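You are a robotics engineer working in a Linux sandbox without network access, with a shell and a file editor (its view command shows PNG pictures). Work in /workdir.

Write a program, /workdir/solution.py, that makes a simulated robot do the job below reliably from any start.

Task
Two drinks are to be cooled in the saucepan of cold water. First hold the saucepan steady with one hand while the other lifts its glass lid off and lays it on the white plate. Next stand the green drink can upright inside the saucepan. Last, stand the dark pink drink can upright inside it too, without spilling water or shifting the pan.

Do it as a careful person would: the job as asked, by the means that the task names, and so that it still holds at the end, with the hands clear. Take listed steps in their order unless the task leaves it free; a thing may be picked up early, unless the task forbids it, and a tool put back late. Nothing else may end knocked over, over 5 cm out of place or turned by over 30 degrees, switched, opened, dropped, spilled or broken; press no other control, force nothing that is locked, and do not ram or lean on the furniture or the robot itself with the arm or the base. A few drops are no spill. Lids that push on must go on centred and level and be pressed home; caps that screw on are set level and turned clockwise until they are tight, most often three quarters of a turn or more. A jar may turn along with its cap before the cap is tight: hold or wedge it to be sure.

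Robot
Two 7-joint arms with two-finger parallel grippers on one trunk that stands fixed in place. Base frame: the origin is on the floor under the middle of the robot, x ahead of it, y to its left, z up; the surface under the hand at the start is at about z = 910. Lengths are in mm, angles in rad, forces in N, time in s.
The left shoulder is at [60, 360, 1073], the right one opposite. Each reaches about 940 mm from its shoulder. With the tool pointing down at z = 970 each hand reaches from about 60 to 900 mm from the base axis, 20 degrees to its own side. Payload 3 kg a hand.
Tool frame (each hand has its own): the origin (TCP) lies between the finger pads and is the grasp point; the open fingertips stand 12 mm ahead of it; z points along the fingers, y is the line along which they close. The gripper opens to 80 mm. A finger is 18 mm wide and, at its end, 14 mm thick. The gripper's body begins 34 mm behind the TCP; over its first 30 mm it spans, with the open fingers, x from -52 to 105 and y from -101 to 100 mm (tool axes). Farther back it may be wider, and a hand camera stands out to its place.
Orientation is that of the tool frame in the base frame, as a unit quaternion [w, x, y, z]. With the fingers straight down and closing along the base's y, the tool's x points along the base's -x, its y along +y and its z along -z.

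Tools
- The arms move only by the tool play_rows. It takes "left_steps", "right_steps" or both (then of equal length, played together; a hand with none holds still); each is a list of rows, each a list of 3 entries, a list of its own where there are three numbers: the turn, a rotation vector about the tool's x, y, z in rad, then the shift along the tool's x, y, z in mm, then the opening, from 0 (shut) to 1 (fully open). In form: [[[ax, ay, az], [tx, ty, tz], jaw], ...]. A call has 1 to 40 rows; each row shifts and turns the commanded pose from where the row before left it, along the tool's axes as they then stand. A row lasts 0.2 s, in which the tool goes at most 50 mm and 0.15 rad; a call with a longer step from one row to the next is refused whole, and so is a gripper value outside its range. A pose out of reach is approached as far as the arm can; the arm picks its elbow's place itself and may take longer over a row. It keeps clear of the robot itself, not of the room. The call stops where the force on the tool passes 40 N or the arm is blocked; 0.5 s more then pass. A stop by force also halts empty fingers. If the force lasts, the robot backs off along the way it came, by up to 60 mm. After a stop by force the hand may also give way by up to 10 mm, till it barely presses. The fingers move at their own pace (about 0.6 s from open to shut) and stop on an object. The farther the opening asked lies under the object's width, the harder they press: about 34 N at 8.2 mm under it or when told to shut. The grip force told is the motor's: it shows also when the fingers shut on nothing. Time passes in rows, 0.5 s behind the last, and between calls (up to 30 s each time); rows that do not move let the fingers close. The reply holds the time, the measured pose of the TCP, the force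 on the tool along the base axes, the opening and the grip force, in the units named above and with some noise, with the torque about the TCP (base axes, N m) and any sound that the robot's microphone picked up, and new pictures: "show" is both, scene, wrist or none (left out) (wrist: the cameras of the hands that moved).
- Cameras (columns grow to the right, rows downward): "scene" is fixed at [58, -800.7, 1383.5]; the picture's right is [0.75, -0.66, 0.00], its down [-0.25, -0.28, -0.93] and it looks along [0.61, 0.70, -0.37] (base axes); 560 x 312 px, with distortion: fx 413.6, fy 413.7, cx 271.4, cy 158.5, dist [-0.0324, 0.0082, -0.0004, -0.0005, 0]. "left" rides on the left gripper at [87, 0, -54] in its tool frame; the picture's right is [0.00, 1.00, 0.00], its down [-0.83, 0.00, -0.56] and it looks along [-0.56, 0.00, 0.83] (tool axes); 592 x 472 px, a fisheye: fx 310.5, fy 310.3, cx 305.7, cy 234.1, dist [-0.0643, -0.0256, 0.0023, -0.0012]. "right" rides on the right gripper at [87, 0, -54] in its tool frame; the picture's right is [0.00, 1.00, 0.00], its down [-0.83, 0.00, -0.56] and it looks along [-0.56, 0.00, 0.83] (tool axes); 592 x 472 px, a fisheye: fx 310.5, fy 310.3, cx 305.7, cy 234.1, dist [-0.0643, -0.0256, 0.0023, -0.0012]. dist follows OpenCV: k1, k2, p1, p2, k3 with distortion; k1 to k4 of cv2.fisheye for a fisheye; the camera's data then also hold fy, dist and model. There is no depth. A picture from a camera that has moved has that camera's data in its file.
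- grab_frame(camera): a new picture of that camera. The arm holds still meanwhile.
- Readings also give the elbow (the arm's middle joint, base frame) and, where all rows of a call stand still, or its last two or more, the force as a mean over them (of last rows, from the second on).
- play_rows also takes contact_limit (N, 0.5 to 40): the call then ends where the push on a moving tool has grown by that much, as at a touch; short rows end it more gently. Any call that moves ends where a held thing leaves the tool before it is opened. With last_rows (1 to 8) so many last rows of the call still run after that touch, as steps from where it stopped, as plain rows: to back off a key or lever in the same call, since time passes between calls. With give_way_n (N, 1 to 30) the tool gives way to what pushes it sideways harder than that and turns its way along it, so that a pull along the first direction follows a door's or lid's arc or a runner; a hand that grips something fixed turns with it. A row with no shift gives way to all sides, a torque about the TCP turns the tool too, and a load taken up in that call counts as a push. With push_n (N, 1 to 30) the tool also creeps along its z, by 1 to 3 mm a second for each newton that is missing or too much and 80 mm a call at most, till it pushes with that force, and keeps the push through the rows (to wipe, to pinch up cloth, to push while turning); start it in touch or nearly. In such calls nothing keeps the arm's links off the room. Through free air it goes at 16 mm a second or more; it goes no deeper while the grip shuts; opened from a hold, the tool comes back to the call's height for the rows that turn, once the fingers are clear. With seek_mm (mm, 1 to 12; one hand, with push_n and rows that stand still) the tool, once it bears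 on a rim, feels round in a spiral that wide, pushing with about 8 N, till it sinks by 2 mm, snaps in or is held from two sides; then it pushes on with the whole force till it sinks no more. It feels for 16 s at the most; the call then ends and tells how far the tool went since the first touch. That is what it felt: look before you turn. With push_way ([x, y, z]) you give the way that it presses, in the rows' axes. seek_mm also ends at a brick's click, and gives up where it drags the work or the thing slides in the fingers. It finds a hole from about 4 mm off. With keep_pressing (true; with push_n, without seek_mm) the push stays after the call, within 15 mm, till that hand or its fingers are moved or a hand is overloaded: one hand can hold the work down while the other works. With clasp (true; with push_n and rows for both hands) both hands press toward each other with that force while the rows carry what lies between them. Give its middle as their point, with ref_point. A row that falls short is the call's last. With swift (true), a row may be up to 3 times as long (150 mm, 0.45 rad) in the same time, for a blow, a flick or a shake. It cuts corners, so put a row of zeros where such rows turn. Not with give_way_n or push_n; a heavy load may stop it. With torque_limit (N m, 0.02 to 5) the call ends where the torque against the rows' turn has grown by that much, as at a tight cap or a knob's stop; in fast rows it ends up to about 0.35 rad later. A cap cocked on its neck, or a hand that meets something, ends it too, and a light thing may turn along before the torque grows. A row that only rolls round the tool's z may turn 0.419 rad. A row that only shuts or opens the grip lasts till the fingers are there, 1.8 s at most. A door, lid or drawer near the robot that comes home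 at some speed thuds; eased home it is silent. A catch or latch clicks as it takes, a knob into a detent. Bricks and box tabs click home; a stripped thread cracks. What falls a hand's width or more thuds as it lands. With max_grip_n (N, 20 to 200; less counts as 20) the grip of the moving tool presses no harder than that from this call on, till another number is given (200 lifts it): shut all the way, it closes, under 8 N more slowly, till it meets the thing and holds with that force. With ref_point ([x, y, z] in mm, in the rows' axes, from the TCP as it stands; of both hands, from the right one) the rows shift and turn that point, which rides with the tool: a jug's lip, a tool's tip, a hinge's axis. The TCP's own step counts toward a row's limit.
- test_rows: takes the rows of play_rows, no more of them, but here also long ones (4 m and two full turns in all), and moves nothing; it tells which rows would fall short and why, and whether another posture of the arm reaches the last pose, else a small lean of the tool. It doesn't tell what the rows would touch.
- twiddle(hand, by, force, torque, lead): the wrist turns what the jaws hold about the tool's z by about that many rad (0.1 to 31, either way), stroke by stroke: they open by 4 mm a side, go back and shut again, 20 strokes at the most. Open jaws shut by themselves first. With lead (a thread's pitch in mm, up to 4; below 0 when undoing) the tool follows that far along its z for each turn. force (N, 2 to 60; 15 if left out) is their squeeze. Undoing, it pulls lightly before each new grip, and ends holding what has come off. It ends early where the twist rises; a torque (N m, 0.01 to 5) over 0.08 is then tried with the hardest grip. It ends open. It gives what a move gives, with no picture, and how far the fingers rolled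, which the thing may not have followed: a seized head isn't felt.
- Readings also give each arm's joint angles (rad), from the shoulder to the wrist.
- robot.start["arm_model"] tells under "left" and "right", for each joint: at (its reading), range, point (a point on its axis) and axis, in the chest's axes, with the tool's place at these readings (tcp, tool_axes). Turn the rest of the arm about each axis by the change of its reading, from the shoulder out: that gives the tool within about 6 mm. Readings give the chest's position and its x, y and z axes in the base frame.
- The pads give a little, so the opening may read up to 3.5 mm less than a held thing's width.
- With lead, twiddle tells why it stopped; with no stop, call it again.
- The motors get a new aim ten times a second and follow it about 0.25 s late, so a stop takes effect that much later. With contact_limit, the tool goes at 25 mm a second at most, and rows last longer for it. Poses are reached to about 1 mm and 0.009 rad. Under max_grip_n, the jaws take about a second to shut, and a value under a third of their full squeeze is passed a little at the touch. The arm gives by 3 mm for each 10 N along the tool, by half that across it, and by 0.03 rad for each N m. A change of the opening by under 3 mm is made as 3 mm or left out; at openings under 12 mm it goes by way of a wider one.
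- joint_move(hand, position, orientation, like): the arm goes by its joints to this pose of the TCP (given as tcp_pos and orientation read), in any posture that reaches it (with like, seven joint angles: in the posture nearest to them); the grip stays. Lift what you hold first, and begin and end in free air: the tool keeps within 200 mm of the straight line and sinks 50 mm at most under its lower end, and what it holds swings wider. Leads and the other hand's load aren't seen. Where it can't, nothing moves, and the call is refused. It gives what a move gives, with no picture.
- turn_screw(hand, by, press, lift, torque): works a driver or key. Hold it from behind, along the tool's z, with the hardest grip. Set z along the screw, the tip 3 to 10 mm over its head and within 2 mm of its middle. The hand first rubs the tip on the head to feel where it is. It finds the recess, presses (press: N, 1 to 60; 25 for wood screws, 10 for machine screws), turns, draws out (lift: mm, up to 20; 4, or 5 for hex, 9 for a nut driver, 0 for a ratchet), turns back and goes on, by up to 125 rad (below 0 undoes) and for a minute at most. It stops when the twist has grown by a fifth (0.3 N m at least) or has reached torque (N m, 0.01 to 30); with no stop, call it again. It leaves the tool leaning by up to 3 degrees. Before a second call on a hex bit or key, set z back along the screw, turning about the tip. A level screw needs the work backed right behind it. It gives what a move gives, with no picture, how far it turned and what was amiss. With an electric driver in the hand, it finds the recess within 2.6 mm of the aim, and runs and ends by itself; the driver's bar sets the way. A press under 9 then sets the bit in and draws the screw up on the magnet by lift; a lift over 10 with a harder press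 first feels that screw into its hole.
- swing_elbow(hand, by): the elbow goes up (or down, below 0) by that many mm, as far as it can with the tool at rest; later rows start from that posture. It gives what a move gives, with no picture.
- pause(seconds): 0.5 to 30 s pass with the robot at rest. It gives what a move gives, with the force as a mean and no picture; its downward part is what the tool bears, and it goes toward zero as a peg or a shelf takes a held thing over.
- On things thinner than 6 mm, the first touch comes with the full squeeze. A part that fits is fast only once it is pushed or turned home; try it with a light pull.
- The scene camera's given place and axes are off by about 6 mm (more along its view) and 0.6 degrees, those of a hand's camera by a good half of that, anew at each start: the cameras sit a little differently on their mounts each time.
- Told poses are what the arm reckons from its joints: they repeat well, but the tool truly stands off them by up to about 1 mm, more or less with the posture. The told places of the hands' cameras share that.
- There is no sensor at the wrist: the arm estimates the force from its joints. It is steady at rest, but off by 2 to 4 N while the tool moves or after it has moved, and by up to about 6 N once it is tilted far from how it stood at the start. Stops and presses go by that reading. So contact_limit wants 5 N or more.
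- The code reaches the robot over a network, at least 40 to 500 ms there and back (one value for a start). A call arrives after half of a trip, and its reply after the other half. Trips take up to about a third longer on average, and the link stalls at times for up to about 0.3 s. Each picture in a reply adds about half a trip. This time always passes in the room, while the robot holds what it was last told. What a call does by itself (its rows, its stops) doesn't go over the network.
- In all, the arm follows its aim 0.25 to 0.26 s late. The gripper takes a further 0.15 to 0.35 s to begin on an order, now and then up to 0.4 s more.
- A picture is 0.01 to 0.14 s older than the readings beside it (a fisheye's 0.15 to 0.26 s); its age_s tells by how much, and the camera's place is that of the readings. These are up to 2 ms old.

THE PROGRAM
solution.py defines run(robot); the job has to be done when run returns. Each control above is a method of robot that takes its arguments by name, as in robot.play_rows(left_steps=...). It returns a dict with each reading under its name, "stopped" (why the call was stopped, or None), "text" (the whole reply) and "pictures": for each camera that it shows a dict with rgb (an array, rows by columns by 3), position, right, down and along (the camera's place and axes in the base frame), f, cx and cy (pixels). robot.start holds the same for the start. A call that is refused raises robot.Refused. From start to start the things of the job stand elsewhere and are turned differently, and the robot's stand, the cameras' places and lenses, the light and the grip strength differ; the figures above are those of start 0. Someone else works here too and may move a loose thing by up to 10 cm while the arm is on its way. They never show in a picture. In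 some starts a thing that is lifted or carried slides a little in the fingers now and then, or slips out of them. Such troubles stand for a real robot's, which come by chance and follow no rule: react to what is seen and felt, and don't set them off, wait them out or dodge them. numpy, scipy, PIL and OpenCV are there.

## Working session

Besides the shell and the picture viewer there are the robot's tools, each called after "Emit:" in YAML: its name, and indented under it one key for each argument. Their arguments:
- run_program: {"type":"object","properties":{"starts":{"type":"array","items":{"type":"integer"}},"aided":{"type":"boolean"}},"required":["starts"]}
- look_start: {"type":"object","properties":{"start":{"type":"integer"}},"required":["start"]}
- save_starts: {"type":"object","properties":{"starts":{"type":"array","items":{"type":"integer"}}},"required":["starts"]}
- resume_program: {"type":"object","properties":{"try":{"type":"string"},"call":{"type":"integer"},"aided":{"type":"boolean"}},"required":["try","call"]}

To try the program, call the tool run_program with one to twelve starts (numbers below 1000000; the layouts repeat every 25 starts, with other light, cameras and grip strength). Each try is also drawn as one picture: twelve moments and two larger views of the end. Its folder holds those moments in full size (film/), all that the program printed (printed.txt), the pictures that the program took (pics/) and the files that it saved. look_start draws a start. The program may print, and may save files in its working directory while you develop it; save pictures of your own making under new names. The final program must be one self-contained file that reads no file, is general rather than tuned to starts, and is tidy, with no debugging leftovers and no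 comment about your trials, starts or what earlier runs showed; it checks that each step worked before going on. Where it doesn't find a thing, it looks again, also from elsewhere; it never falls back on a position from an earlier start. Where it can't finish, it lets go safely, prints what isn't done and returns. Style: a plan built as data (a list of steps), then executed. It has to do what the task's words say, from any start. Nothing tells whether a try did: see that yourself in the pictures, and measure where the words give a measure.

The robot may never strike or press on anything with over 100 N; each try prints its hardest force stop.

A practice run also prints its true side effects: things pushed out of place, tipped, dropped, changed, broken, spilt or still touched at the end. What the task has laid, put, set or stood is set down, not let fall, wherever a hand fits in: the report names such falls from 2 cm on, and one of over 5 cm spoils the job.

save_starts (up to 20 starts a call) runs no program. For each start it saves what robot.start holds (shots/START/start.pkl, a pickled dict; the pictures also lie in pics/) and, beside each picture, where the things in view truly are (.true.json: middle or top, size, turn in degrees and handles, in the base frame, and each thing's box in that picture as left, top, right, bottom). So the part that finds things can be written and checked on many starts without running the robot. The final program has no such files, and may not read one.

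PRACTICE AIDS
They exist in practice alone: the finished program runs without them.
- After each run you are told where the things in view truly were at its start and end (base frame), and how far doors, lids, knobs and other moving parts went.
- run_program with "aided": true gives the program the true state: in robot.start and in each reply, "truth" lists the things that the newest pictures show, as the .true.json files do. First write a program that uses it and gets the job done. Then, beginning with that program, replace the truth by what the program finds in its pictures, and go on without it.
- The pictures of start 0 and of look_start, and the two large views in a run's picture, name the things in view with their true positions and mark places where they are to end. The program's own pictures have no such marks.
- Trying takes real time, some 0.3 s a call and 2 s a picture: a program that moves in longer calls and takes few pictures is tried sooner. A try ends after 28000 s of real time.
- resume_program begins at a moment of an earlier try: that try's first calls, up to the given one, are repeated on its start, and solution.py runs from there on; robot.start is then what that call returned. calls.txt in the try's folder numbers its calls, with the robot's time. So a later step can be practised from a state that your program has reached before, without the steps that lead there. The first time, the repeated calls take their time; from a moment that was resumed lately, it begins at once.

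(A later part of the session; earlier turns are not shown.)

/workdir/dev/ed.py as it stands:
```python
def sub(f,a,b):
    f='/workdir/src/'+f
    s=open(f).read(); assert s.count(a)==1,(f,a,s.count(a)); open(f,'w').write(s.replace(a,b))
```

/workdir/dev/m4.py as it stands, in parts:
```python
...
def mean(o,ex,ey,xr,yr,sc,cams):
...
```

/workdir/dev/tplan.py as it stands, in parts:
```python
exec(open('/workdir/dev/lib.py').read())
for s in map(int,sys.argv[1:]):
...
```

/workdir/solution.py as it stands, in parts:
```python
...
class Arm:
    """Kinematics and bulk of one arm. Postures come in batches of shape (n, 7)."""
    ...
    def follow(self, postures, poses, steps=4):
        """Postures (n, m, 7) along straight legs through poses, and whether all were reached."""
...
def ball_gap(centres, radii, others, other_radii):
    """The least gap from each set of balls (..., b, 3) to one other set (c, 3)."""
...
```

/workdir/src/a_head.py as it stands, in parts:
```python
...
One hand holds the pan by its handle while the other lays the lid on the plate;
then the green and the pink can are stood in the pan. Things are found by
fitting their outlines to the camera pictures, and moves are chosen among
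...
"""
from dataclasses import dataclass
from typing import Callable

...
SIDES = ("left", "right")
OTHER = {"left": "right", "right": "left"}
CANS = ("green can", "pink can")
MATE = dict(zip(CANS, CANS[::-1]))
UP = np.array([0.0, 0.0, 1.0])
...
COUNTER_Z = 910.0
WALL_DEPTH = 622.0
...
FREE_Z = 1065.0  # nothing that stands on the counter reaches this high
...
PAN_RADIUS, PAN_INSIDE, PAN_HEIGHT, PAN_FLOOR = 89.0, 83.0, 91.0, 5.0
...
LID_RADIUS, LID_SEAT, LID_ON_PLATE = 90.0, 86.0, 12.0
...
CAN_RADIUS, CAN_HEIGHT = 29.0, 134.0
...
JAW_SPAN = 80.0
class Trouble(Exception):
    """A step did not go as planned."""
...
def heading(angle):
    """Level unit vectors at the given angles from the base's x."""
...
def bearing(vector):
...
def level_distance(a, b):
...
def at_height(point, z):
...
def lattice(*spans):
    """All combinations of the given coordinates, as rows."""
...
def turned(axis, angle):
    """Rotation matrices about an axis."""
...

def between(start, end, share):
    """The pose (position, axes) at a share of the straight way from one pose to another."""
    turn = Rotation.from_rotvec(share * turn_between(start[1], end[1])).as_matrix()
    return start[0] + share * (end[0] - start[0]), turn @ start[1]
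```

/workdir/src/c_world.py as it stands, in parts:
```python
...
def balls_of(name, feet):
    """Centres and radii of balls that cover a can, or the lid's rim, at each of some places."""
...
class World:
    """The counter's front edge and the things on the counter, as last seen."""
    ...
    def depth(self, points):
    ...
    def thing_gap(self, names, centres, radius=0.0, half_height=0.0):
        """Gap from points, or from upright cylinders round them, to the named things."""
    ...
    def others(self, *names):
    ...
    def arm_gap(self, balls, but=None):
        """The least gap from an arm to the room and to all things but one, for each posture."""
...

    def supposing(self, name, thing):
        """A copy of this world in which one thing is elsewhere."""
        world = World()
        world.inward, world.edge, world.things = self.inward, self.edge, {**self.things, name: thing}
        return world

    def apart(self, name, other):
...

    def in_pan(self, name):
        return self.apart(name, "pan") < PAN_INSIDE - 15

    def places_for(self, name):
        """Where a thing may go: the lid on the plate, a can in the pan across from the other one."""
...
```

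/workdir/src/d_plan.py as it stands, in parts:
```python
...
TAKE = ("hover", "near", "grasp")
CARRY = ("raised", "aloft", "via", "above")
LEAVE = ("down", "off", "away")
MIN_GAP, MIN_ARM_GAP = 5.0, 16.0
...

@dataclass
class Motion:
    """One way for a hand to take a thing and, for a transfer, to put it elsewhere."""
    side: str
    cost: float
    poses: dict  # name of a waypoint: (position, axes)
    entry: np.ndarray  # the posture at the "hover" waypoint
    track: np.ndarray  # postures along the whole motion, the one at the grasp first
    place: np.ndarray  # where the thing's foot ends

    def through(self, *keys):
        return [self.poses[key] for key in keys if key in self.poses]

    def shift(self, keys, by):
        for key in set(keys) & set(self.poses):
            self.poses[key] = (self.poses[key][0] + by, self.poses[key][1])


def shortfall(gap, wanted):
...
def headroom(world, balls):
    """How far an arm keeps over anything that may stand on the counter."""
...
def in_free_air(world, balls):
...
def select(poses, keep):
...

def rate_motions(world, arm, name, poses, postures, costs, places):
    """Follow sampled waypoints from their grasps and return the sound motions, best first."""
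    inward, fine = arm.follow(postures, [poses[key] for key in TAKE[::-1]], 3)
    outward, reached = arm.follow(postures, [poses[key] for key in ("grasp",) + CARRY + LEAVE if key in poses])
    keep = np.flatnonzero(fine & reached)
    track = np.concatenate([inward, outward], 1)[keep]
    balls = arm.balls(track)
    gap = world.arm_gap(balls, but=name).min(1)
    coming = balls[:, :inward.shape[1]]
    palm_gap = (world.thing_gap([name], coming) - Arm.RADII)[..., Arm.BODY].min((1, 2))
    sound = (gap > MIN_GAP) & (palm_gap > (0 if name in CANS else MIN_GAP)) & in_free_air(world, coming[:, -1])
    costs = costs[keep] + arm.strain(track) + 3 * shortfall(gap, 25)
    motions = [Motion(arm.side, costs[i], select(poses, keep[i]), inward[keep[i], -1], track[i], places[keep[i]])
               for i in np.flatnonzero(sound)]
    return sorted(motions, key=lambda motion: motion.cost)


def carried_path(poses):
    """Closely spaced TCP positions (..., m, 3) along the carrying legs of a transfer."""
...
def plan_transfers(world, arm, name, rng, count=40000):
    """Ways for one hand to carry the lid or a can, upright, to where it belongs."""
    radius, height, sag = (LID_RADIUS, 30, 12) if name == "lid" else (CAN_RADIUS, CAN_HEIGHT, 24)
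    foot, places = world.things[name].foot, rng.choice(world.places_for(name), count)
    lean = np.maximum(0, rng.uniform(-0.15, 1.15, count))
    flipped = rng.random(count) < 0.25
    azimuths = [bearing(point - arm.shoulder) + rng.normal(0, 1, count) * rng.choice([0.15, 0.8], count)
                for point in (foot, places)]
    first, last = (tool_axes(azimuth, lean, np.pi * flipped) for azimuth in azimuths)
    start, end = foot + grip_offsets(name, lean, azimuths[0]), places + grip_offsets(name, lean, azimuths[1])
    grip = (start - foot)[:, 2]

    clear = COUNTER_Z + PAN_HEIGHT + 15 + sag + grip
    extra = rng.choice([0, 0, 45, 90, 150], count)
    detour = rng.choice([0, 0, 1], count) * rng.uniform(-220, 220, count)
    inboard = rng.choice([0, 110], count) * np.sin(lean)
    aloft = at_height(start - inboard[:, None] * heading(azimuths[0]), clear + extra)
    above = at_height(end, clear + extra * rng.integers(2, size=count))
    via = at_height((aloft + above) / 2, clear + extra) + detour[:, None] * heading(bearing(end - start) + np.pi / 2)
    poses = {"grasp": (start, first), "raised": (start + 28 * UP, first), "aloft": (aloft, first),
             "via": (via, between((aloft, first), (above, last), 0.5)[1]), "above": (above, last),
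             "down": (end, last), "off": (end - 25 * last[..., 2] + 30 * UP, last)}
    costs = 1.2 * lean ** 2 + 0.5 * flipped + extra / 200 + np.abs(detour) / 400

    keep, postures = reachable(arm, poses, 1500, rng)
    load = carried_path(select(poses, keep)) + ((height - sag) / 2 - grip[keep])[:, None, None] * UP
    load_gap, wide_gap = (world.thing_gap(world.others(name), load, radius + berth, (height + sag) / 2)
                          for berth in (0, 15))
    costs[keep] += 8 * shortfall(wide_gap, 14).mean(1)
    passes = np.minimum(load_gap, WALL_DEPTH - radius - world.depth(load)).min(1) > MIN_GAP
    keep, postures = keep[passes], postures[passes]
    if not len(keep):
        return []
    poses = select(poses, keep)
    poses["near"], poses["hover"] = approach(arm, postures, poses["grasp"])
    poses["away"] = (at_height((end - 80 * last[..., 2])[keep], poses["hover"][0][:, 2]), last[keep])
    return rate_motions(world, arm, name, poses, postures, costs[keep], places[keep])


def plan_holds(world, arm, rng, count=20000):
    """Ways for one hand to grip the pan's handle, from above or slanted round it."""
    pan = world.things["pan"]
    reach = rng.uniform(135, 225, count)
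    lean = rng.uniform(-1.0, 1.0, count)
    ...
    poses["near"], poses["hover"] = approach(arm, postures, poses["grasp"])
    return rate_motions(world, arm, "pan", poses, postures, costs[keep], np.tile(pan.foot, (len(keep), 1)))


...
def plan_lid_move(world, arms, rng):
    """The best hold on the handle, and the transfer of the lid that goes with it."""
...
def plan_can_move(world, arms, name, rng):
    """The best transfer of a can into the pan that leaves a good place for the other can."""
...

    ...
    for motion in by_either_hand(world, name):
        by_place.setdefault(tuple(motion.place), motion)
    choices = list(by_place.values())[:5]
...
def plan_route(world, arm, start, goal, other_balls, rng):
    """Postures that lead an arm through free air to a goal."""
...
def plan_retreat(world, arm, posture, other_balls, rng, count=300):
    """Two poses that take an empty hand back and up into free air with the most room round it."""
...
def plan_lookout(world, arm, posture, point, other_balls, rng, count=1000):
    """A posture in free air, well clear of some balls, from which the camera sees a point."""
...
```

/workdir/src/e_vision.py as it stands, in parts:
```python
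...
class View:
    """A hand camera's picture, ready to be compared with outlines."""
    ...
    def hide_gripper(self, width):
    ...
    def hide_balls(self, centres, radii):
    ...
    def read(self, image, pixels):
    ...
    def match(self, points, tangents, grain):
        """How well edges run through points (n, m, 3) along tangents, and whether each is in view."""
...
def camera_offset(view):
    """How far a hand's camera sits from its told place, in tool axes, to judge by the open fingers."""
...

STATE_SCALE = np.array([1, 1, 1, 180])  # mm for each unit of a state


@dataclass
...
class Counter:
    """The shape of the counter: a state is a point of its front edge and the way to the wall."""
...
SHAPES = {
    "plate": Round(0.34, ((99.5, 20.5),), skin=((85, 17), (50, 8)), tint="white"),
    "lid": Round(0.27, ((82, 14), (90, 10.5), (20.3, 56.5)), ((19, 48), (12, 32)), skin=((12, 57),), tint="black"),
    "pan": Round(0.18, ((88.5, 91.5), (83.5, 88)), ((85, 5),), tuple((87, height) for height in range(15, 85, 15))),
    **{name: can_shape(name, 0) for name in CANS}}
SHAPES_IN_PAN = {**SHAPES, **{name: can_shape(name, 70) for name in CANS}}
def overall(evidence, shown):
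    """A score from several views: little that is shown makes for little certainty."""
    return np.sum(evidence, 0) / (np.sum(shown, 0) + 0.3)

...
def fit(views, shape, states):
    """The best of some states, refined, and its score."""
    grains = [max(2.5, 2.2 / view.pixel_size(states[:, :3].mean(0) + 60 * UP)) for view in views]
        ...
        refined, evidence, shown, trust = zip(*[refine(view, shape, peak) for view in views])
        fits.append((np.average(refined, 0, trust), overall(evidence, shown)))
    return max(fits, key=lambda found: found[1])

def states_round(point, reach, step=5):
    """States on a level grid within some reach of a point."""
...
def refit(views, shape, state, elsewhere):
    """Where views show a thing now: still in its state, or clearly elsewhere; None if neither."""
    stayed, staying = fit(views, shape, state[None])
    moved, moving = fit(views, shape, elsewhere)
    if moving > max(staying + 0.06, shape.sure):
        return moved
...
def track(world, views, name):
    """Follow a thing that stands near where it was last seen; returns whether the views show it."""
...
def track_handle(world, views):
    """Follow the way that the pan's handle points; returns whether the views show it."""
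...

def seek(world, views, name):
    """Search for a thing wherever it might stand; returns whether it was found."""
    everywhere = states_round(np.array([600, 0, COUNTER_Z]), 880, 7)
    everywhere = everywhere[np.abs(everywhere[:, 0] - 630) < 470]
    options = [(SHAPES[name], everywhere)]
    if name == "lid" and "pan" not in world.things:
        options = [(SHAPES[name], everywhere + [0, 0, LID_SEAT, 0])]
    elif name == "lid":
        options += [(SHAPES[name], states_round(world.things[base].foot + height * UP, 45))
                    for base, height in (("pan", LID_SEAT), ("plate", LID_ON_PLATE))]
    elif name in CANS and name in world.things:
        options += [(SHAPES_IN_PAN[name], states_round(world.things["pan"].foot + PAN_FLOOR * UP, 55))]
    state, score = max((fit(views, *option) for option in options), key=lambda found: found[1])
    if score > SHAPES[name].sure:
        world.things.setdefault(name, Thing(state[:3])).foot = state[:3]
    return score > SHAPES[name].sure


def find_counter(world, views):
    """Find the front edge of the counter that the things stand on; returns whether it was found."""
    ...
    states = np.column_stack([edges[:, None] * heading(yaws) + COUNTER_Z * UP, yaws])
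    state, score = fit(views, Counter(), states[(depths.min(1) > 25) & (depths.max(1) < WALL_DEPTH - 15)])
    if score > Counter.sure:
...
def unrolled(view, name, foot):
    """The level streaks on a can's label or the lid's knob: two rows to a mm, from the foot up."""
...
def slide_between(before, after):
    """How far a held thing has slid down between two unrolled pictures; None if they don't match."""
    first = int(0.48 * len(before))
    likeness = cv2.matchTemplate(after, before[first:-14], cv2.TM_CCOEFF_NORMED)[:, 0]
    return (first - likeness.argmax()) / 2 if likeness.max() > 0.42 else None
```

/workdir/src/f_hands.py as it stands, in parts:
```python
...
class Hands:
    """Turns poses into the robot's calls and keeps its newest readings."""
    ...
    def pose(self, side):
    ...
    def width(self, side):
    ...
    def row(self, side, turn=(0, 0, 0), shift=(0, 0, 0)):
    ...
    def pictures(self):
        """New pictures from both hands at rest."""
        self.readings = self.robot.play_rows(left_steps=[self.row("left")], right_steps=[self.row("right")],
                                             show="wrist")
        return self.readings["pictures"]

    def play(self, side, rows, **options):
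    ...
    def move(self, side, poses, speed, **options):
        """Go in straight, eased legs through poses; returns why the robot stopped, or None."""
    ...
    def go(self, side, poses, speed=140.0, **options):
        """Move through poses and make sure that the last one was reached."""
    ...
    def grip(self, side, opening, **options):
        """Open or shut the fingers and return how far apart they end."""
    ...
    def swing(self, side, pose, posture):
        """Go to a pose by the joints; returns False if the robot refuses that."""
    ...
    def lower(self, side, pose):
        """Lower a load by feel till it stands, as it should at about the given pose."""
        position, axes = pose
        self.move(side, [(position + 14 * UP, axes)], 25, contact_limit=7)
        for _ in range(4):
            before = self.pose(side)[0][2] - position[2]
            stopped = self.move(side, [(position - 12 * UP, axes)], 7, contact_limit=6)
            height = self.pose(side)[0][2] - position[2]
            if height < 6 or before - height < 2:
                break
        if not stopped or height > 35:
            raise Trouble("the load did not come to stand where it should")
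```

```bash
cd /workdir && python3 - <<'E'
import sys; sys.path.insert(0,'/workdir/dev')
from ed import sub
sub('a_head.py','from dataclasses import dataclass\n','from dataclasses import dataclass, replace\n')
f='d_plan.py'
sub(f,'''    side: str
    cost: float
''','''    side: str
    name: str
    cost: float
''')
sub(f,'''    place: np.ndarray  # where the thing's foot ends
''','''    origin: Thing  # where it expects the thing
    place: np.ndarray  # where the thing's foot ends
''')
sub(f,'''    motions = [Motion(arm.side, costs[i], select(poses, keep[i]), inward[keep[i], -1], track[i], places[keep[i]])
               for i in np.flatnonzero(sound)]''','''    motions = [Motion(arm.side, name, costs[i], select(poses, keep[i]), inward[keep[i], -1], track[i],
                      replace(world.things[name]), places[keep[i]]) for i in np.flatnonzero(sound)]''')
sub(f,'''    radius, height, sag = (LID_RADIUS, 30, 12) if name == "lid" else (CAN_RADIUS, CAN_HEIGHT, 24)
''','')
sub(f,'15 + sag + grip','15 + LOADS[name][2] + grip')
sub(f,'''    load = carried_path(select(poses, keep)) + ((height - sag) / 2 - grip[keep])[:, None, None] * UP
    load_gap, wide_gap = (world.thing_gap(world.others(name), load, radius + berth, (height + sag) / 2)
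                          for berth in (0, 15))
    costs[keep] += 8 * shortfall(wide_gap, 14).mean(1)
    passes = np.minimum(load_gap, WALL_DEPTH - radius - world.depth(load)).min(1) > MIN_GAP
''','''    feet = carried_path(select(poses, keep)) - grip[keep, None, None] * UP
    costs[keep] += 8 * shortfall(world.load_gap(name, feet, berth=15), 14).mean(1)
    passes = world.load_gap(name, feet).min(1) > MIN_GAP
''')
f='c_world.py'
sub(f,'''@dataclass
class Thing:''','''# The bulk of a carried thing: radius, height, and how far it may slide down in the fingers.
LOADS = {"lid": (LID_RADIUS, 30, 12), **dict.fromkeys(CANS, (CAN_RADIUS, CAN_HEIGHT, 24))}


@dataclass
class Thing:''')
sub(f,'''    def supposing(''','''    def load_gap(self, name, feet, berth=0.0):
        """Gap from a carried thing, widened by a berth, to the wall and the other things."""
        radius, height, sag = LOADS[name]
        gap = self.thing_gap(self.others(name), feet + (height - sag) / 2 * UP, radius + berth, (height + sag) / 2)
        return np.minimum(gap, WALL_DEPTH - radius - self.depth(feet))

    def supposing(''')
sub(f,'''    def in_pan(self, name):''','''    def covered(self):
        return self.things["lid"].foot[2] > COUNTER_Z + LID_SEAT / 2

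    def in_pan(self, name):''')
f='e_vision.py'
sub(f,'''    """The best of some states, refined, and its score."""''','''    """The best of some states, refined; its score; and how many times over the views show it."""''')
sub(f,'''overall(evidence, shown)))
    return max''','''overall(evidence, shown), sum(shown)))
    return max''')
sub(f,'''    stayed, staying = fit(views, shape, state[None])
    moved, moving = fit(views, shape, elsewhere)
    if moving > max(staying + 0.06, shape.sure):''','''    stayed, staying, shown = fit(views, shape, state[None])
    moved, moving, _ = fit(views, shape, elsewhere)
    unseen = DOUBT / (shown + DOUBT)
    if moving > max(staying + unseen * shape.sure + 0.04, shape.sure):''')
sub(f,'(np.sum(shown, 0) + 0.3)','(np.sum(shown, 0) + DOUBT)')
sub(f,'''unit of a state
''','''unit of a state
DOUBT = 0.3  # the share of a shape that every score counts as not matched
''')
s=open('/workdir/src/'+f).read()
a,b=s.index('def seek'),s.index('def find_counter')
s=s[:a]+'''def seek(world, views, name):
    """Search for a thing wherever it might stand; returns whether it was found."""
    everywhere = lattice(np.arange(160, 1100, 7), np.arange(-850, 850, 7), [COUNTER_Z], [0])
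    options = [(SHAPES[name], everywhere + [0, 0, LID_SEAT * (name == "lid"), 0])]
    if name == "lid" and name in world.things:
        on_plate = states_round(world.things["plate"].foot + LID_ON_PLATE * UP, 45)
        options += [(SHAPES[name], everywhere), (SHAPES[name], on_plate)]
    elif name in CANS and name in world.things:
        options += [(SHAPES_IN_PAN[name], states_round(world.things["pan"].foot + PAN_FLOOR * UP, 55))]
    state, score, _ = max((fit(views, *option) for option in options), key=lambda found: found[1])
    if score > SHAPES[name].sure:
        world.things.setdefault(name, Thing(state[:3])).foot = state[:3]
    return score > SHAPES[name].sure


'''+s[b:]
open('/workdir/src/'+f,'w').write(s)
sub(f,'state, score = fit(views, Counter()','state, score, _ = fit(views, Counter()')
f='f_hands.py'
sub(f,'''        """New pictures from both hands at rest."""
        self.readings = self.robot.play_rows(left_steps=[self.row("left")], right_steps=[self.row("right")],
                                             show="wrist")
        return self.readings["pictures"]
''','''        """Pictures from both hands, taken at rest since they last moved."""
        if not self.readings.get("pictures"):
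            self.readings = self.robot.play_rows(left_steps=[self.row("left")], right_steps=[self.row("right")],
                                                 show="wrist")
        return {side: self.readings["pictures"][side] for side in SIDES}
''')
E
cat > src/g_job.py <<'E'
# ---------------------------------------------------------------- the job

# The openings between which the fingers have a good grip on a thing.
GRIP_WIDTHS = {"pan": (14, 29), "lid": (36, 43), **dict.fromkeys(CANS, (55, 61))}


class Job:
    """What the robot can do and check, and what it knows."""

    def __init__(self, robot):
        self.hands = Hands(robot)
        self.arms = {side: Arm(side, robot.start) for side in SIDES}
        self.world = World()
        self.rng = np.random.default_rng(0)
        self.held = {}  # side: name of the thing in that hand
        self.offsets = {side: camera_offset(View(picture, self.hands.pose(side)))
                        for side, picture in self.hands.pictures().items()}

    # Looking

    def view(self, side):
        view = View(self.hands.pictures()[side], self.hands.pose(side))
        view.eye += view.tool[1] @ self.offsets[side]
        view.hide_gripper(self.hands.width(side))
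        view.hide_balls(self.balls(OTHER[side]), Arm.RADII)
        return view

    def views(self):
        return [self.view(side) for side in SIDES]

    def look(self, load_balls=((), ())):
        """Update the places of all things that no hand holds; returns the names of those in sight."""
        world, views = self.world, self.views()
        for view in views:
            view.hide_balls(*load_balls)
        loose = world.others(*self.held.values())
        sighted = {name for name in loose if not (name == "pan" and world.covered()) and track(world, views, name)}
        if "pan" in loose:
            if world.covered():
                world.things["pan"].foot = at_height(world.things["lid"].foot, COUNTER_Z)
            if track_handle(world, views) and world.covered():
                sighted.add("pan")
        return sighted

    def find(self, *names):
        """Make sure where some things are, if need be by looking from other places."""
        sighted = self.look()
        for name in names:
            last = self.world.things[name].foot
            sides = sorted(SIDES, key=lambda side: level_distance(self.arms[side].shoulder, last))
            for side, spread in zip(sides * 2, (0, 0, 150, 150)):
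                if name not in sighted:
                    self.watch(side, last + spread * heading(self.rng.uniform(-np.pi, np.pi)))
                    sighted |= self.look()
                if name not in sighted and seek(self.world, self.views(), name):
                    sighted |= self.look()
            if name not in sighted:
                raise Trouble(f"the {name} is not to be found")

    def load_foot(self, motion):
        """Where the foot of a carried thing is, if it has not slid in the fingers."""
        (position, axes), (grasp, grasp_axes) = self.hands.pose(motion.side), motion.poses["grasp"]
        return position + axes @ grasp_axes.T @ (motion.origin.foot - grasp)

    def load_picture(self, motion):
        return unrolled(self.view(motion.side), motion.name, self.load_foot(motion))

    # Moving

    def balls(self, side):
        return self.arms[side].balls(self.hands.posture(side))

    def foresee(self, side, poses, name=None):
        """Make sure that an arm can pass through poses, touching nothing but the named thing."""
        arm = self.arms[side]
        legs = [(position[None], axes[None]) for position, axes in [self.hands.pose(side), *poses]]
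        postures, reached = arm.follow(self.hands.posture(side)[None], legs, 6)
        balls = arm.balls(postures[0])
        gaps = np.minimum(self.world.arm_gap(balls, but=name),
                          ball_gap(balls, Arm.RADII, self.balls(OTHER[side]), Arm.RADII) - MIN_ARM_GAP / 2)
        if not reached[0] or gaps.min() < min(0, gaps[0] - 1):
            raise Trouble(f"the way planned for the {side} arm is not free")

    def travel(self, side, goal):
        """Bring an arm through free air to a posture, in pieces that leave no doubt of the way."""
        arm, hands = self.arms[side], self.hands
        route = plan_route(self.world, arm, hands.posture(side), goal, self.balls(OTHER[side]), self.rng)
        for start, end in zip(route, route[1:]):
            for posture in np.linspace(start, end, 2 + int(np.abs(end - start)[:6].max() / 0.9))[1:]:
                if not hands.swing(side, arm.pose(posture), posture):
                    poses = [arm.pose(step) for step in np.linspace(hands.posture(side), posture, 5)[1:]]
                    self.foresee(side, poses)
                    hands.go(side, poses)

    def watch(self, side, point, other_track=()):
        """Put a hand where its camera sees a point, clear of the other arm and its coming track."""
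        other = np.vstack([self.arms[OTHER[side]].balls(posture)
                           for posture in [self.hands.posture(OTHER[side]), *other_track]])
        self.travel(side, plan_lookout(self.world, self.arms[side], self.hands.posture(side), point, other, self.rng))

    def draw_in(self, side):
        """Take a hand up and toward its shoulder, where there is room whatever stands ahead."""
        (position, axes), shoulder = self.hands.pose(side), self.arms[side].shoulder
        reach = max(350, level_distance(position, shoulder) - 110)
        spot = at_height(shoulder + reach * heading(bearing(position - shoulder)), COUNTER_Z + 400)
        self.hands.go(side, [(spot, turned(UP, self.rng.uniform(-0.3, 0.3)) @ axes)])

    # Handling

    def aim(self, motion, leeway):
        """Look again and shift a motion's grasp onto its thing, by no more than a leeway."""
        if motion.name not in self.look():
            raise Trouble(f"the {motion.name} is not where it was")
        thing, origin, grasp = self.world.things[motion.name], motion.origin, motion.poses["grasp"][0]
        shift = thing.foot + turned(UP, thing.yaw - origin.yaw) @ (grasp - origin.foot) - grasp
        if np.linalg.norm(shift) > leeway:
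            raise Trouble(f"the {motion.name} has moved")
        motion.shift(TAKE + ("raised", "aloft"), shift)
        motion.origin = replace(thing)

    def aim_at_place(self, motion):
        """Shift a transfer's end to where its thing now belongs; returns by how much."""
        places = self.world.places_for(motion.name)
        shift = places[motion.choice % len(places)] - motion.place
        motion.shift(("above",) + LEAVE, shift)
        motion.place = motion.place + shift
        return np.linalg.norm(shift)

    def take(self, motion):
        """Go to a thing, looking at it again at each stage, and grip it."""
        hands, side, name = self.hands, motion.side, motion.name
        self.travel(side, motion.entry)
        for waypoint, leeway, speed in (("near", 25, 140), ("grasp", 15, 50), ("grasp", 7, 25)):
            self.aim(motion, leeway)
            self.foresee(side, motion.through(waypoint, "grasp", *CARRY, *LEAVE), name)
            hands.go(side, motion.through(waypoint), speed)
        hands.grip(side, 0, max_grip_n=20 if name == "pan" else 45)
        self.held[side] = name
        self.check_grip(motion)

    def check_grip(self, motion):
        least, most = GRIP_WIDTHS[motion.name]
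        if not least < self.hands.width(motion.side) < most:
            raise Trouble(f"the grip on the {motion.name} is not sound")

    def carry(self, motion):
        """Carry a gripped thing to its place and let go; on trouble, set it back where it stood."""
        hands, side, name = self.hands, motion.side, motion.name
        gripped, passed, slide = self.load_picture(motion), [], 0
        try:
            self.aim_at_place(motion)
            feet = carried_path(motion.poses) + motion.origin.foot - motion.poses["grasp"][0]
            if self.world.load_gap(name, feet).min() < 0:
                raise Trouble(f"something stands in the way of the {name}")
            hands.go(side, motion.through("raised"), 25)
            slide = slide_between(gripped, self.load_picture(motion))
            self.check_grip(motion)
            if slide > 8:
                raise Trouble(f"the {name} has slid in the fingers")
            passed += motion.through("raised")
            hands.go(side, motion.through("aloft"), 90)
            self.check_grip(motion)
            passed += motion.through("aloft", "via")
            hands.go(side, motion.through("via", "above"), 130)
            passed += motion.through("above")
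            slide = max(slide, slide_between(gripped, self.load_picture(motion)))
            self.line_up(motion, slide)
            passed += motion.through("above")
            hands.lower(side, lifted(motion.poses["down"], slide))
        except Trouble:
            if hands.width(side) > 15:
                hands.move(side, passed[::-1], 90)
                hands.lower(side, lifted(motion.poses["grasp"], slide))
            raise
        self.world.things[name].foot = motion.place
        self.release(side, motion.through("off", "away"))

    def line_up(self, motion, slide):
        """Look at a carried thing's place once more, and bring the thing right over it."""
        side, name = motion.side, motion.name
        sighted = self.look(balls_of(name, self.load_foot(motion) - slide * UP))
        if name in CANS and "pan" not in sighted:
            raise Trouble("the pan is not where it was")
        hop = 35 * (self.aim_at_place(motion) > 10 and name in CANS)
        way = [lifted(self.hands.pose(side), hop), lifted(motion.poses["above"], hop), motion.poses["above"]]
        self.foresee(side, way + motion.through(*LEAVE), name)
        self.hands.go(side, way, 90)

    def release(self, side, way):
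        self.hands.grip(side, JAW_SPAN)
        self.held.pop(side, None)
        self.hands.move(side, way, 70)

    def let_go(self):
        """Open both hands and bring them up into free air."""
        for side in sorted(SIDES, key=lambda side: -self.hands.pose(side)[0][2]):
            way = ()
            if not in_free_air(self.world, self.balls(side)):
                way = plan_retreat(self.world, self.arms[side], self.hands.posture(side),
                                   self.balls(OTHER[side]), self.rng)
            self.release(side, way)

    # The steps and their checks

    def survey(self):
        """Look for what is still unknown, from where the hands are and from new places."""
        world, views = self.world, self.views()
        for side in SIDES:
            if world.edge is None:
                self.draw_in(side)
            else:
                abreast = self.arms[side].shoulder + self.rng.uniform(-350, 350) * np.cross(UP, world.inward)
                self.watch(side, abreast + (300 - world.depth(abreast)) * world.inward)
        views += self.views()
        for name in ("lid", "plate", *CANS):
            if name not in world.things and seek(world, views, name) and name == "lid":
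                world.things["pan"] = Thing(at_height(world.things["lid"].foot, COUNTER_Z))
                track_handle(world, views)
        if len(world.things) > 2:
            find_counter(world, views)

    def knows_all(self):
        return len(self.world.things) == len(SHAPES) and self.world.edge is not None

    def uncover(self):
        things = self.world.things
        self.find("pan", "plate")
        hold, transfer = plan_lid_move(self.world, self.arms, self.rng)
        self.watch(transfer.side, things["pan"].foot, hold.track)
        self.take(hold)
        self.take(transfer)
        self.check_grip(hold)
        self.carry(transfer)
        self.watch(transfer.side, things["plate"].foot, hold.track)
        self.release(hold.side, hold.through("near", "hover"))

    def lid_on_plate(self):
        self.find("lid")
        return self.world.apart("lid", "plate") < 25

    def cool(self, name):
        motion = plan_can_move(self.world, self.arms, name, self.rng)
        self.watch(OTHER[motion.side], self.world.things["pan"].foot, motion.track)
        self.take(motion)
        self.carry(motion)

    def stands_in_pan(self, name):
        """Whether a can stands upright in the pan and leaves room for the other one."""
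        self.find(name, "pan")
        return self.world.in_pan(name) and (self.world.in_pan(MATE[name]) or self.world.apart(name, "pan") > 20)

    def clear_hands(self):
        for side, name in zip(SIDES, sorted(("plate", "pan"), key=lambda name: -self.world.things[name].foot[1])):
            self.watch(side, self.world.things[name].foot)

    def hands_clear(self):
        return all(headroom(self.world, self.balls(side)) > 0 and self.hands.pose(side)[0][2] > FREE_Z + 150
                   for side in SIDES)


@dataclass
class Step:
    words: str
    act: Callable
    check: Callable
    things: tuple = ()


PLAN = [
    Step("find the pan, the plate and the cans", Job.survey, Job.knows_all),
    Step("hold the pan and lay its lid on the plate", Job.uncover, Job.lid_on_plate),
    Step("stand the green can in the pan", Job.cool, Job.stands_in_pan, ("green can",)),
    Step("stand the pink can in the pan", Job.cool, Job.stands_in_pan, ("pink can",)),
    Step("take the hands clear", Job.clear_hands, Job.hands_clear),
]
ATTEMPTS = 7


def perform(job, step):
    """Work at a step until its check holds; returns whether it does."""
    for attempt in range(ATTEMPTS + 1):
        try:
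            if step.check(job, *step.things):
                return True
            if attempt < ATTEMPTS:
                step.act(job, *step.things)
        except Trouble as trouble:
            print(f"Trying to {step.words}: {trouble}.")
            if job.knows_all():
                job.let_go()
    return False


def run(robot):
    """Execute the plan, then go through it once more to see that all of it still holds."""
    job = Job(robot)
    for _ in range(2):
        for index, step in enumerate(PLAN):
            if not perform(job, step):
                print("Not done: " + "; ".join(rest.words for rest in PLAN[index:]) + ".")
                return
    print("Done: the lid lies on the plate and both cans stand in the pan.")
E
python3 - <<'E'
import sys; sys.path.insert(0,'/workdir/dev')
from ed import sub
sub('a_head.py','''def between(start''','''def lifted(pose, height):
    return pose[0] + height * UP, pose[1]


def between(start''')
sub('e_vision.py','''two unrolled pictures; None if they don't match."""''','''two unrolled pictures; nought if they don't tell."""''')
sub('e_vision.py','> 0.42 else None','> 0.42 else 0')
f='d_plan.py'
sub(f,'''    place: np.ndarray  # where the thing's foot ends
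''','''    choice: int = 0  # which of the thing's places it goes to
    place: np.ndarray = None  # where the thing's foot ends
''')
sub(f,'postures, costs, places):','postures, costs, ends):')
sub(f,'places[keep[i]]) for','*ends[keep[i]]) for')
sub(f,'''    foot, places = world.things[name].foot, rng.choice(world.places_for(name), count)
''','''    choices = rng.integers(len(world.places_for(name)), size=count)
    foot, places = world.things[name].foot, world.places_for(name)[choices]
''')
sub(f,'costs[keep], places[keep])','costs[keep], list(zip(choices[keep], places[keep])))')
sub(f,'np.tile(pan.foot, (len(keep), 1)))','[()] * len(keep))')
sub(f,'tuple(motion.place), motion','motion.choice, motion')
f='f_hands.py'
sub(f,'''        position, axes = pose
        self.move(side, [(position + 14 * UP, axes)], 25, contact_limit=7)
        for _ in range(4):
            before = self.pose(side)[0][2] - position[2]
            stopped = self.move(side, [(position - 12 * UP, axes)], 7, contact_limit=6)
            height = self.pose(side)[0][2] - position[2]
            if height < 6 or before - height < 2:
                break
        if not stopped or height > 35:''','''        def height():
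            return self.pose(side)[0][2] - pose[0][2]

        if height() > 14:
            self.move(side, [lifted(pose, 14)], 25, contact_limit=7)
        for _ in range(4):
            before = height()
            stopped = self.move(side, [lifted(pose, -20)], 7, contact_limit=6)
            if height() < 5 or before - height() < 4:
                break
        if not stopped or height() > 35:''')
E
cat > dev/z_log.py <<'E'


import pickle, time, traceback, builtins
np.set_printoptions(precision=1,suppress=True,linewidth=200)
_n=[0]
def log(*a): builtins.print(*a,file=open('log.txt','a'))
def print(*a): log('PRINT',*a); builtins.print(*a)
def _truth(r):
    T={}
    for o in r.get('truth') or []:
        if 'foot_top_z' not in o: continue
        f=np.array([*o['centre'][:2],o['foot_top_z'][0]]); y=np.radians(o['yaw'])
        k={'saucepan lid':'lid','saucepan':'pan','greasy plate':'plate','drink can':'can'}.get(o['name'])
        if k: T.setdefault(k,[]).append((f-83*heading(y)*(k=='pan'),y,o['tilt']))
    return T
_look=Job.look
def look(self,*a):
    old={n:t.foot for n,t in self.world.things.items()}; s=_look(self,*a); T=_truth(self.hands.readings); m=''
    for n,t in self.world.things.items():
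        m+=f" {n[:3].upper() if n in s else n[:3]}({t.foot[0]:.0f},{t.foot[1]:.0f}"+(f",{np.degrees(t.yaw):.0f}d" if n=='pan' else '')+')'
        if level_distance(old[n],t.foot)>15: m+='MOVED'
        if n in s and n.split()[-1] in T: e=min(np.linalg.norm(f-t.foot) for f,_,_ in T[n.split()[-1]]); m+=f"e{e:.0f}"+'!BAD'*(e>15)
    log('LOOK',_n[0]-1,traceback.extract_stack()[-2].name,m); return s
Job.look=look
def _wrap(name,fmt):
    f=globals()[name]
    def g(*a,**k):
        o=f(*a,**k); log(name.upper(),fmt(o,*a)); return o
    globals()[name]=g
def _d(m):
    R=m.poses['grasp'][1]; return f"{m.side} {m.name} c{m.cost:.1f} lean{np.degrees(np.arccos(-R[2,2])):.0f} sl{np.degrees(np.arcsin(R[2,1])):.0f} cam{R[2,0]:.1f}"
_wrap('plan_lid_move',lambda o,*a:_d(o[0])+' / '+_d(o[1])); _wrap('plan_can_move',lambda o,*a:_d(o)); _wrap('slide_between',lambda o,*a:o)
_wrap('seek',lambda o,w,v,n:(n,bool(o),w.things.get(n))); _wrap('find_counter',lambda o,w,v:(bool(o),w.edge,w.edge and np.degrees(bearing(w.inward))))
class Log:
    def __init__(s,r): s.r=r; s.start=r.start; s.Refused=r.Refused; s.save(r.start)
    def save(s,o): pickle.dump(dict(o),open(f'look{_n[0]:02d}.pkl','wb')); _n[0]+=1
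    def __getattr__(s,n):
        def f(**k):
            h=k.get('hand') or ('left' if 'left_steps' in k else 'right')
            try: o=getattr(s.r,n)(**k)
            except s.Refused as e: log('REFUSED',n,h,e); raise
            if 'show' in k: s.save(o); return o
            who=[x.name for x in traceback.extract_stack() if x.name not in ('f','play','move','go','swing')][-1]
            log(f"  {o['time_s']} {who} {h[0]}",o[h+'_tcp_pos'],'F',o[h+'_contact_force'],'w',o[h+'_width'],o[h+'_grasp_force'],('dq %.2f'%np.abs(np.subtract(k['like'],o[h+'_joint angles'])).max()) if 'like' in k else '',('STOP '+o['stopped'][:40]) if o['stopped'] else '',[a for a,b in o.items() if a not in s.start and not any(x in a for x in ('allow','mean','stopped'))] or '',o.get('sound') or '')
            return o
        return f
_run=run
def run(robot):
    try: _run(Log(robot))
    except Exception: print('CRASH',traceback.format_exc())
E
cat > dev/bt.py <<'E'
import glob,sys
s=''.join(open(f).read() for f in sorted(glob.glob('/workdir/src/[a-y]_*.py')))
open('/workdir/solution.py','w').write(s+('' if 'final' in sys.argv else open('/workdir/dev/z_log.py').read()))
compile(s,'s','exec')
E
python3 dev/bt.py; OMP_NUM_THREADS=1 python3 dev/tplan.py 0 12; python3 -m pyflakes solution.py 2>&1 | head
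```

```text
 0 hold r c1.1 lean26 sl-23 cam-0.2 lid l c0.6 lean10 cam-0.2 h1074 gap52 | l c1.0 lean25 cam-0.4 h1152 | l c1.2 lean26 cam-0.4 h1197 14s
12 hold r c3.0 lean46 sl-43 cam0.2 lid l c0.7 lean21 cam-0.4 h1074 gap17 | l c1.1 lean26 cam-0.4 h1152 | l c3.0 lean37 cam0.6 h1243 17s
python3.13: No module named pyflakes
```

Emit:
run_program:
  starts: [2,20]
  aided: true

```text
start 2: the program ran to its end; ended at 5 s after 3 calls; force stops 0; side effects: none; picture: runs/006_start2/film.png
truly, at the start (base frame, mm): saucepan middle [413.0, -209.0, 959.0], turned -89.0 degrees; saucepan lid middle [412.0, -126.0, 1025.0], turned -89.0 degrees; greasy plate middle [557.0, 152.0, 920.0], turned -171.0 degrees; drink can middle [826.0, 98.0, 977.0], turned 108.0 degrees; saucepan top [412.0, -126.0, 915.0], turned -89.0 degrees; drink can middle [718.0, -55.0, 977.0], turned 175.0 degrees; tap spout middle [742.0, 504.0, 1182.0], turned to 0.0 degrees (shut 0.0, open 60.0); dishwasher tablet middle [630.0, -320.0, 917.0], turned 140.0 degrees; tap lever middle [820.0, 445.0, 982.0], turned to -0.0 degrees (shut 0.0, open 40.0); dishwasher tablet middle [630.0, -380.0, 917.0], turned 115.0 degrees; dishwasher tablet middle [630.0, -440.0, 917.0], turned 90.0 degrees
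truly, at the end (base frame, mm): saucepan middle [413.0, -209.0, 959.0], turned -89.0 degrees; saucepan lid middle [412.0, -126.0, 1025.0], turned -89.0 degrees; greasy plate middle [557.0, 152.0, 920.0], turned -171.0 degrees; drink can middle [826.0, 98.0, 977.0], turned 108.0 degrees; saucepan top [412.0, -126.0, 915.0], turned -89.0 degrees; drink can middle [718.0, -55.0, 977.0], turned 175.0 degrees; tap spout middle [742.0, 504.0, 1182.0], turned to 0.0 degrees (shut 0.0, open 60.0); dishwasher tablet middle [630.0, -320.0, 917.0], turned 140.0 degrees; dishwasher tablet middle [630.0, -380.0, 917.0], turned 115.0 degrees; dishwasher tablet middle [630.0, -440.0, 917.0], turned 90.0 degrees
truly, parts that move: tap spout turns from 0 (shut) to 60 (open) degrees: 0 at the start, 0 to 0 on the way, 0 at the end; tap lever turns from 0 (shut) to 40 (open) degrees: -0 at the start, -0 to -0 on the way, -0 at the end
CRASH Traceback (most recent call last):
  File "solution.py", line 1383, in run
    try: _run(Log(robot))
         ~~~~^^^^^^^^^^^^
  File "solution.py", line 1331, in run
    if not perform(job, step):
           ~~~~~~~^^^^^^^^^^^
  File "solution.py", line 1315, in perform
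    if step.check(job, *step.things):
       ~~~~~~~~~~^^^^^^^^^^^^^^^^^^^
  File "solution.py", line 1270, in lid_on_plate
    self.find("lid")
    ~~~~~~~~~^^^^^^^
  File "solution.py", line 1079, in find
    sighted = self.look()
  File "solution.py", line 1356, in look
    if n in s and n.split()[-1] in T: e=min(np.linalg.norm(f-t.foot) for f,_,_ in T[n.split()[-1]]); m+=f"e{e:.0f}"+'!BAD'*(e>15)
                                                                                                                    ~~~~~~^^~~~~~
TypeError: can't multiply sequence by non-int of type 'numpy.bool'

start 20: the program ran to its end; ended at 5 s after 3 calls; force stops 0; side effects: none; picture: runs/006_start20/film.png
truly, at the start (base frame, mm): saucepan middle [711.0, 188.0, 959.0], turned -19.0 degrees; saucepan lid middle [633.0, 216.0, 1025.0], turned -19.0 degrees; greasy plate middle [348.0, 666.0, 920.0], turned 104.0 degrees; drink can middle [637.0, 511.0, 977.0], turned -48.0 degrees; drink can middle [878.0, 499.0, 977.0], turned -163.0 degrees; dishwasher tablet middle [708.0, 466.0, 917.0], turned -175.0 degrees
truly, at the end (base frame, mm): saucepan middle [711.0, 188.0, 959.0], turned -19.0 degrees; saucepan lid middle [633.0, 216.0, 1025.0], turned -19.0 degrees; greasy plate middle [348.0, 666.0, 920.0], turned 104.0 degrees; drink can middle [637.0, 511.0, 977.0], turned -48.0 degrees; drink can middle [878.0, 499.0, 977.0], turned -163.0 degrees
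CRASH Traceback (most recent call last):
  File "solution.py", line 1383, in run
    try: _run(Log(robot))
         ~~~~^^^^^^^^^^^^
  File "solution.py", line 1331, in run
    if not perform(job, step):
           ~~~~~~~^^^^^^^^^^^
  File "solution.py", line 1315, in perform
    if step.check(job, *step.things):
       ~~~~~~~~~~^^^^^^^^^^^^^^^^^^^
  File "solution.py", line 1270, in lid_on_plate
    self.find("lid")
    ~~~~~~~~~^^^^^^^
  File "solution.py", line 1079, in find
    sighted = self.look()
  File "solution.py", line 1356, in look
    if n in s and n.split()[-1] in T: e=min(np.linalg.norm(f-t.foot) for f,_,_ in T[n.split()[-1]]); m+=f"e{e:.0f}"+'!BAD'*(e>15)
                                                                                                                    ~~~~~~^^~~~~~
TypeError: can't multiply sequence by non-int of type 'numpy.bool'
```

```bash
cd /workdir && sed -i "s/'!BAD'\*(e>15)/'!BAD'*bool(e>15)/" dev/z_log.py && python3 dev/bt.py
```

```text
(no output)
```

Emit:
run_program:
  starts: [2]
  aided: true

```text
start 2: the program ran to its end; ended at 267 s after 133 calls; force stops 0; side effects: none; picture: runs/007_start2/film.png
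truly, at the start (base frame, mm): saucepan middle [413.0, -209.0, 959.0], turned -89.0 degrees; saucepan lid middle [412.0, -126.0, 1025.0], turned -89.0 degrees; greasy plate middle [557.0, 152.0, 920.0], turned -171.0 degrees; drink can middle [826.0, 98.0, 977.0], turned 108.0 degrees; saucepan top [412.0, -126.0, 915.0], turned -89.0 degrees; drink can middle [718.0, -55.0, 977.0], turned 175.0 degrees; tap spout middle [742.0, 504.0, 1182.0], turned to 0.0 degrees (shut 0.0, open 60.0); dishwasher tablet middle [630.0, -320.0, 917.0], turned 140.0 degrees; tap lever middle [820.0, 445.0, 982.0], turned to -0.0 degrees (shut 0.0, open 40.0); dishwasher tablet middle [630.0, -380.0, 917.0], turned 115.0 degrees; dishwasher tablet middle [630.0, -440.0, 917.0], turned 90.0 degrees
truly, at the end (base frame, mm): saucepan middle [413.0, -210.0, 959.0], turned -89.0 degrees; saucepan lid middle [555.0, 153.0, 952.0], turned -48.0 degrees; greasy plate middle [557.0, 152.0, 920.0], turned -171.0 degrees; drink can middle [431.0, -94.0, 982.0], turned 42.0 degrees; drink can middle [394.0, -158.0, 982.0], turned -159.0 degrees; tap spout middle [742.0, 504.0, 1182.0], turned to 0.0 degrees (shut 0.0, open 60.0)
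truly, parts that move: tap spout turns from 0 (shut) to 60 (open) degrees: 0 at the start, 0 to 0 on the way, 0 at the end; tap lever turns from 0 (shut) to 40 (open) degrees: -0 at the start, -0 to -0 on the way, -0 at the end; top kitchen sink unit drawer slides from 0 (shut) to 475 (open) mm: 0 at the start, 0 to 0 on the way, 0 at the end; second kitchen sink unit drawer slides from 0 (shut) to 475 (open) mm: 0 at the start, 0 to 0 on the way, 0 at the end
Trying to hold the pan and lay its lid on the plate: the pan is not where it was.
Trying to hold the pan and lay its lid on the plate: the pan is not where it was.
Trying to hold the pan and lay its lid on the plate: the pan is not where it was.
Trying to hold the pan and lay its lid on the plate: the pan has moved.
Done: the lid lies on the plate and both cans stand in the pan.
```

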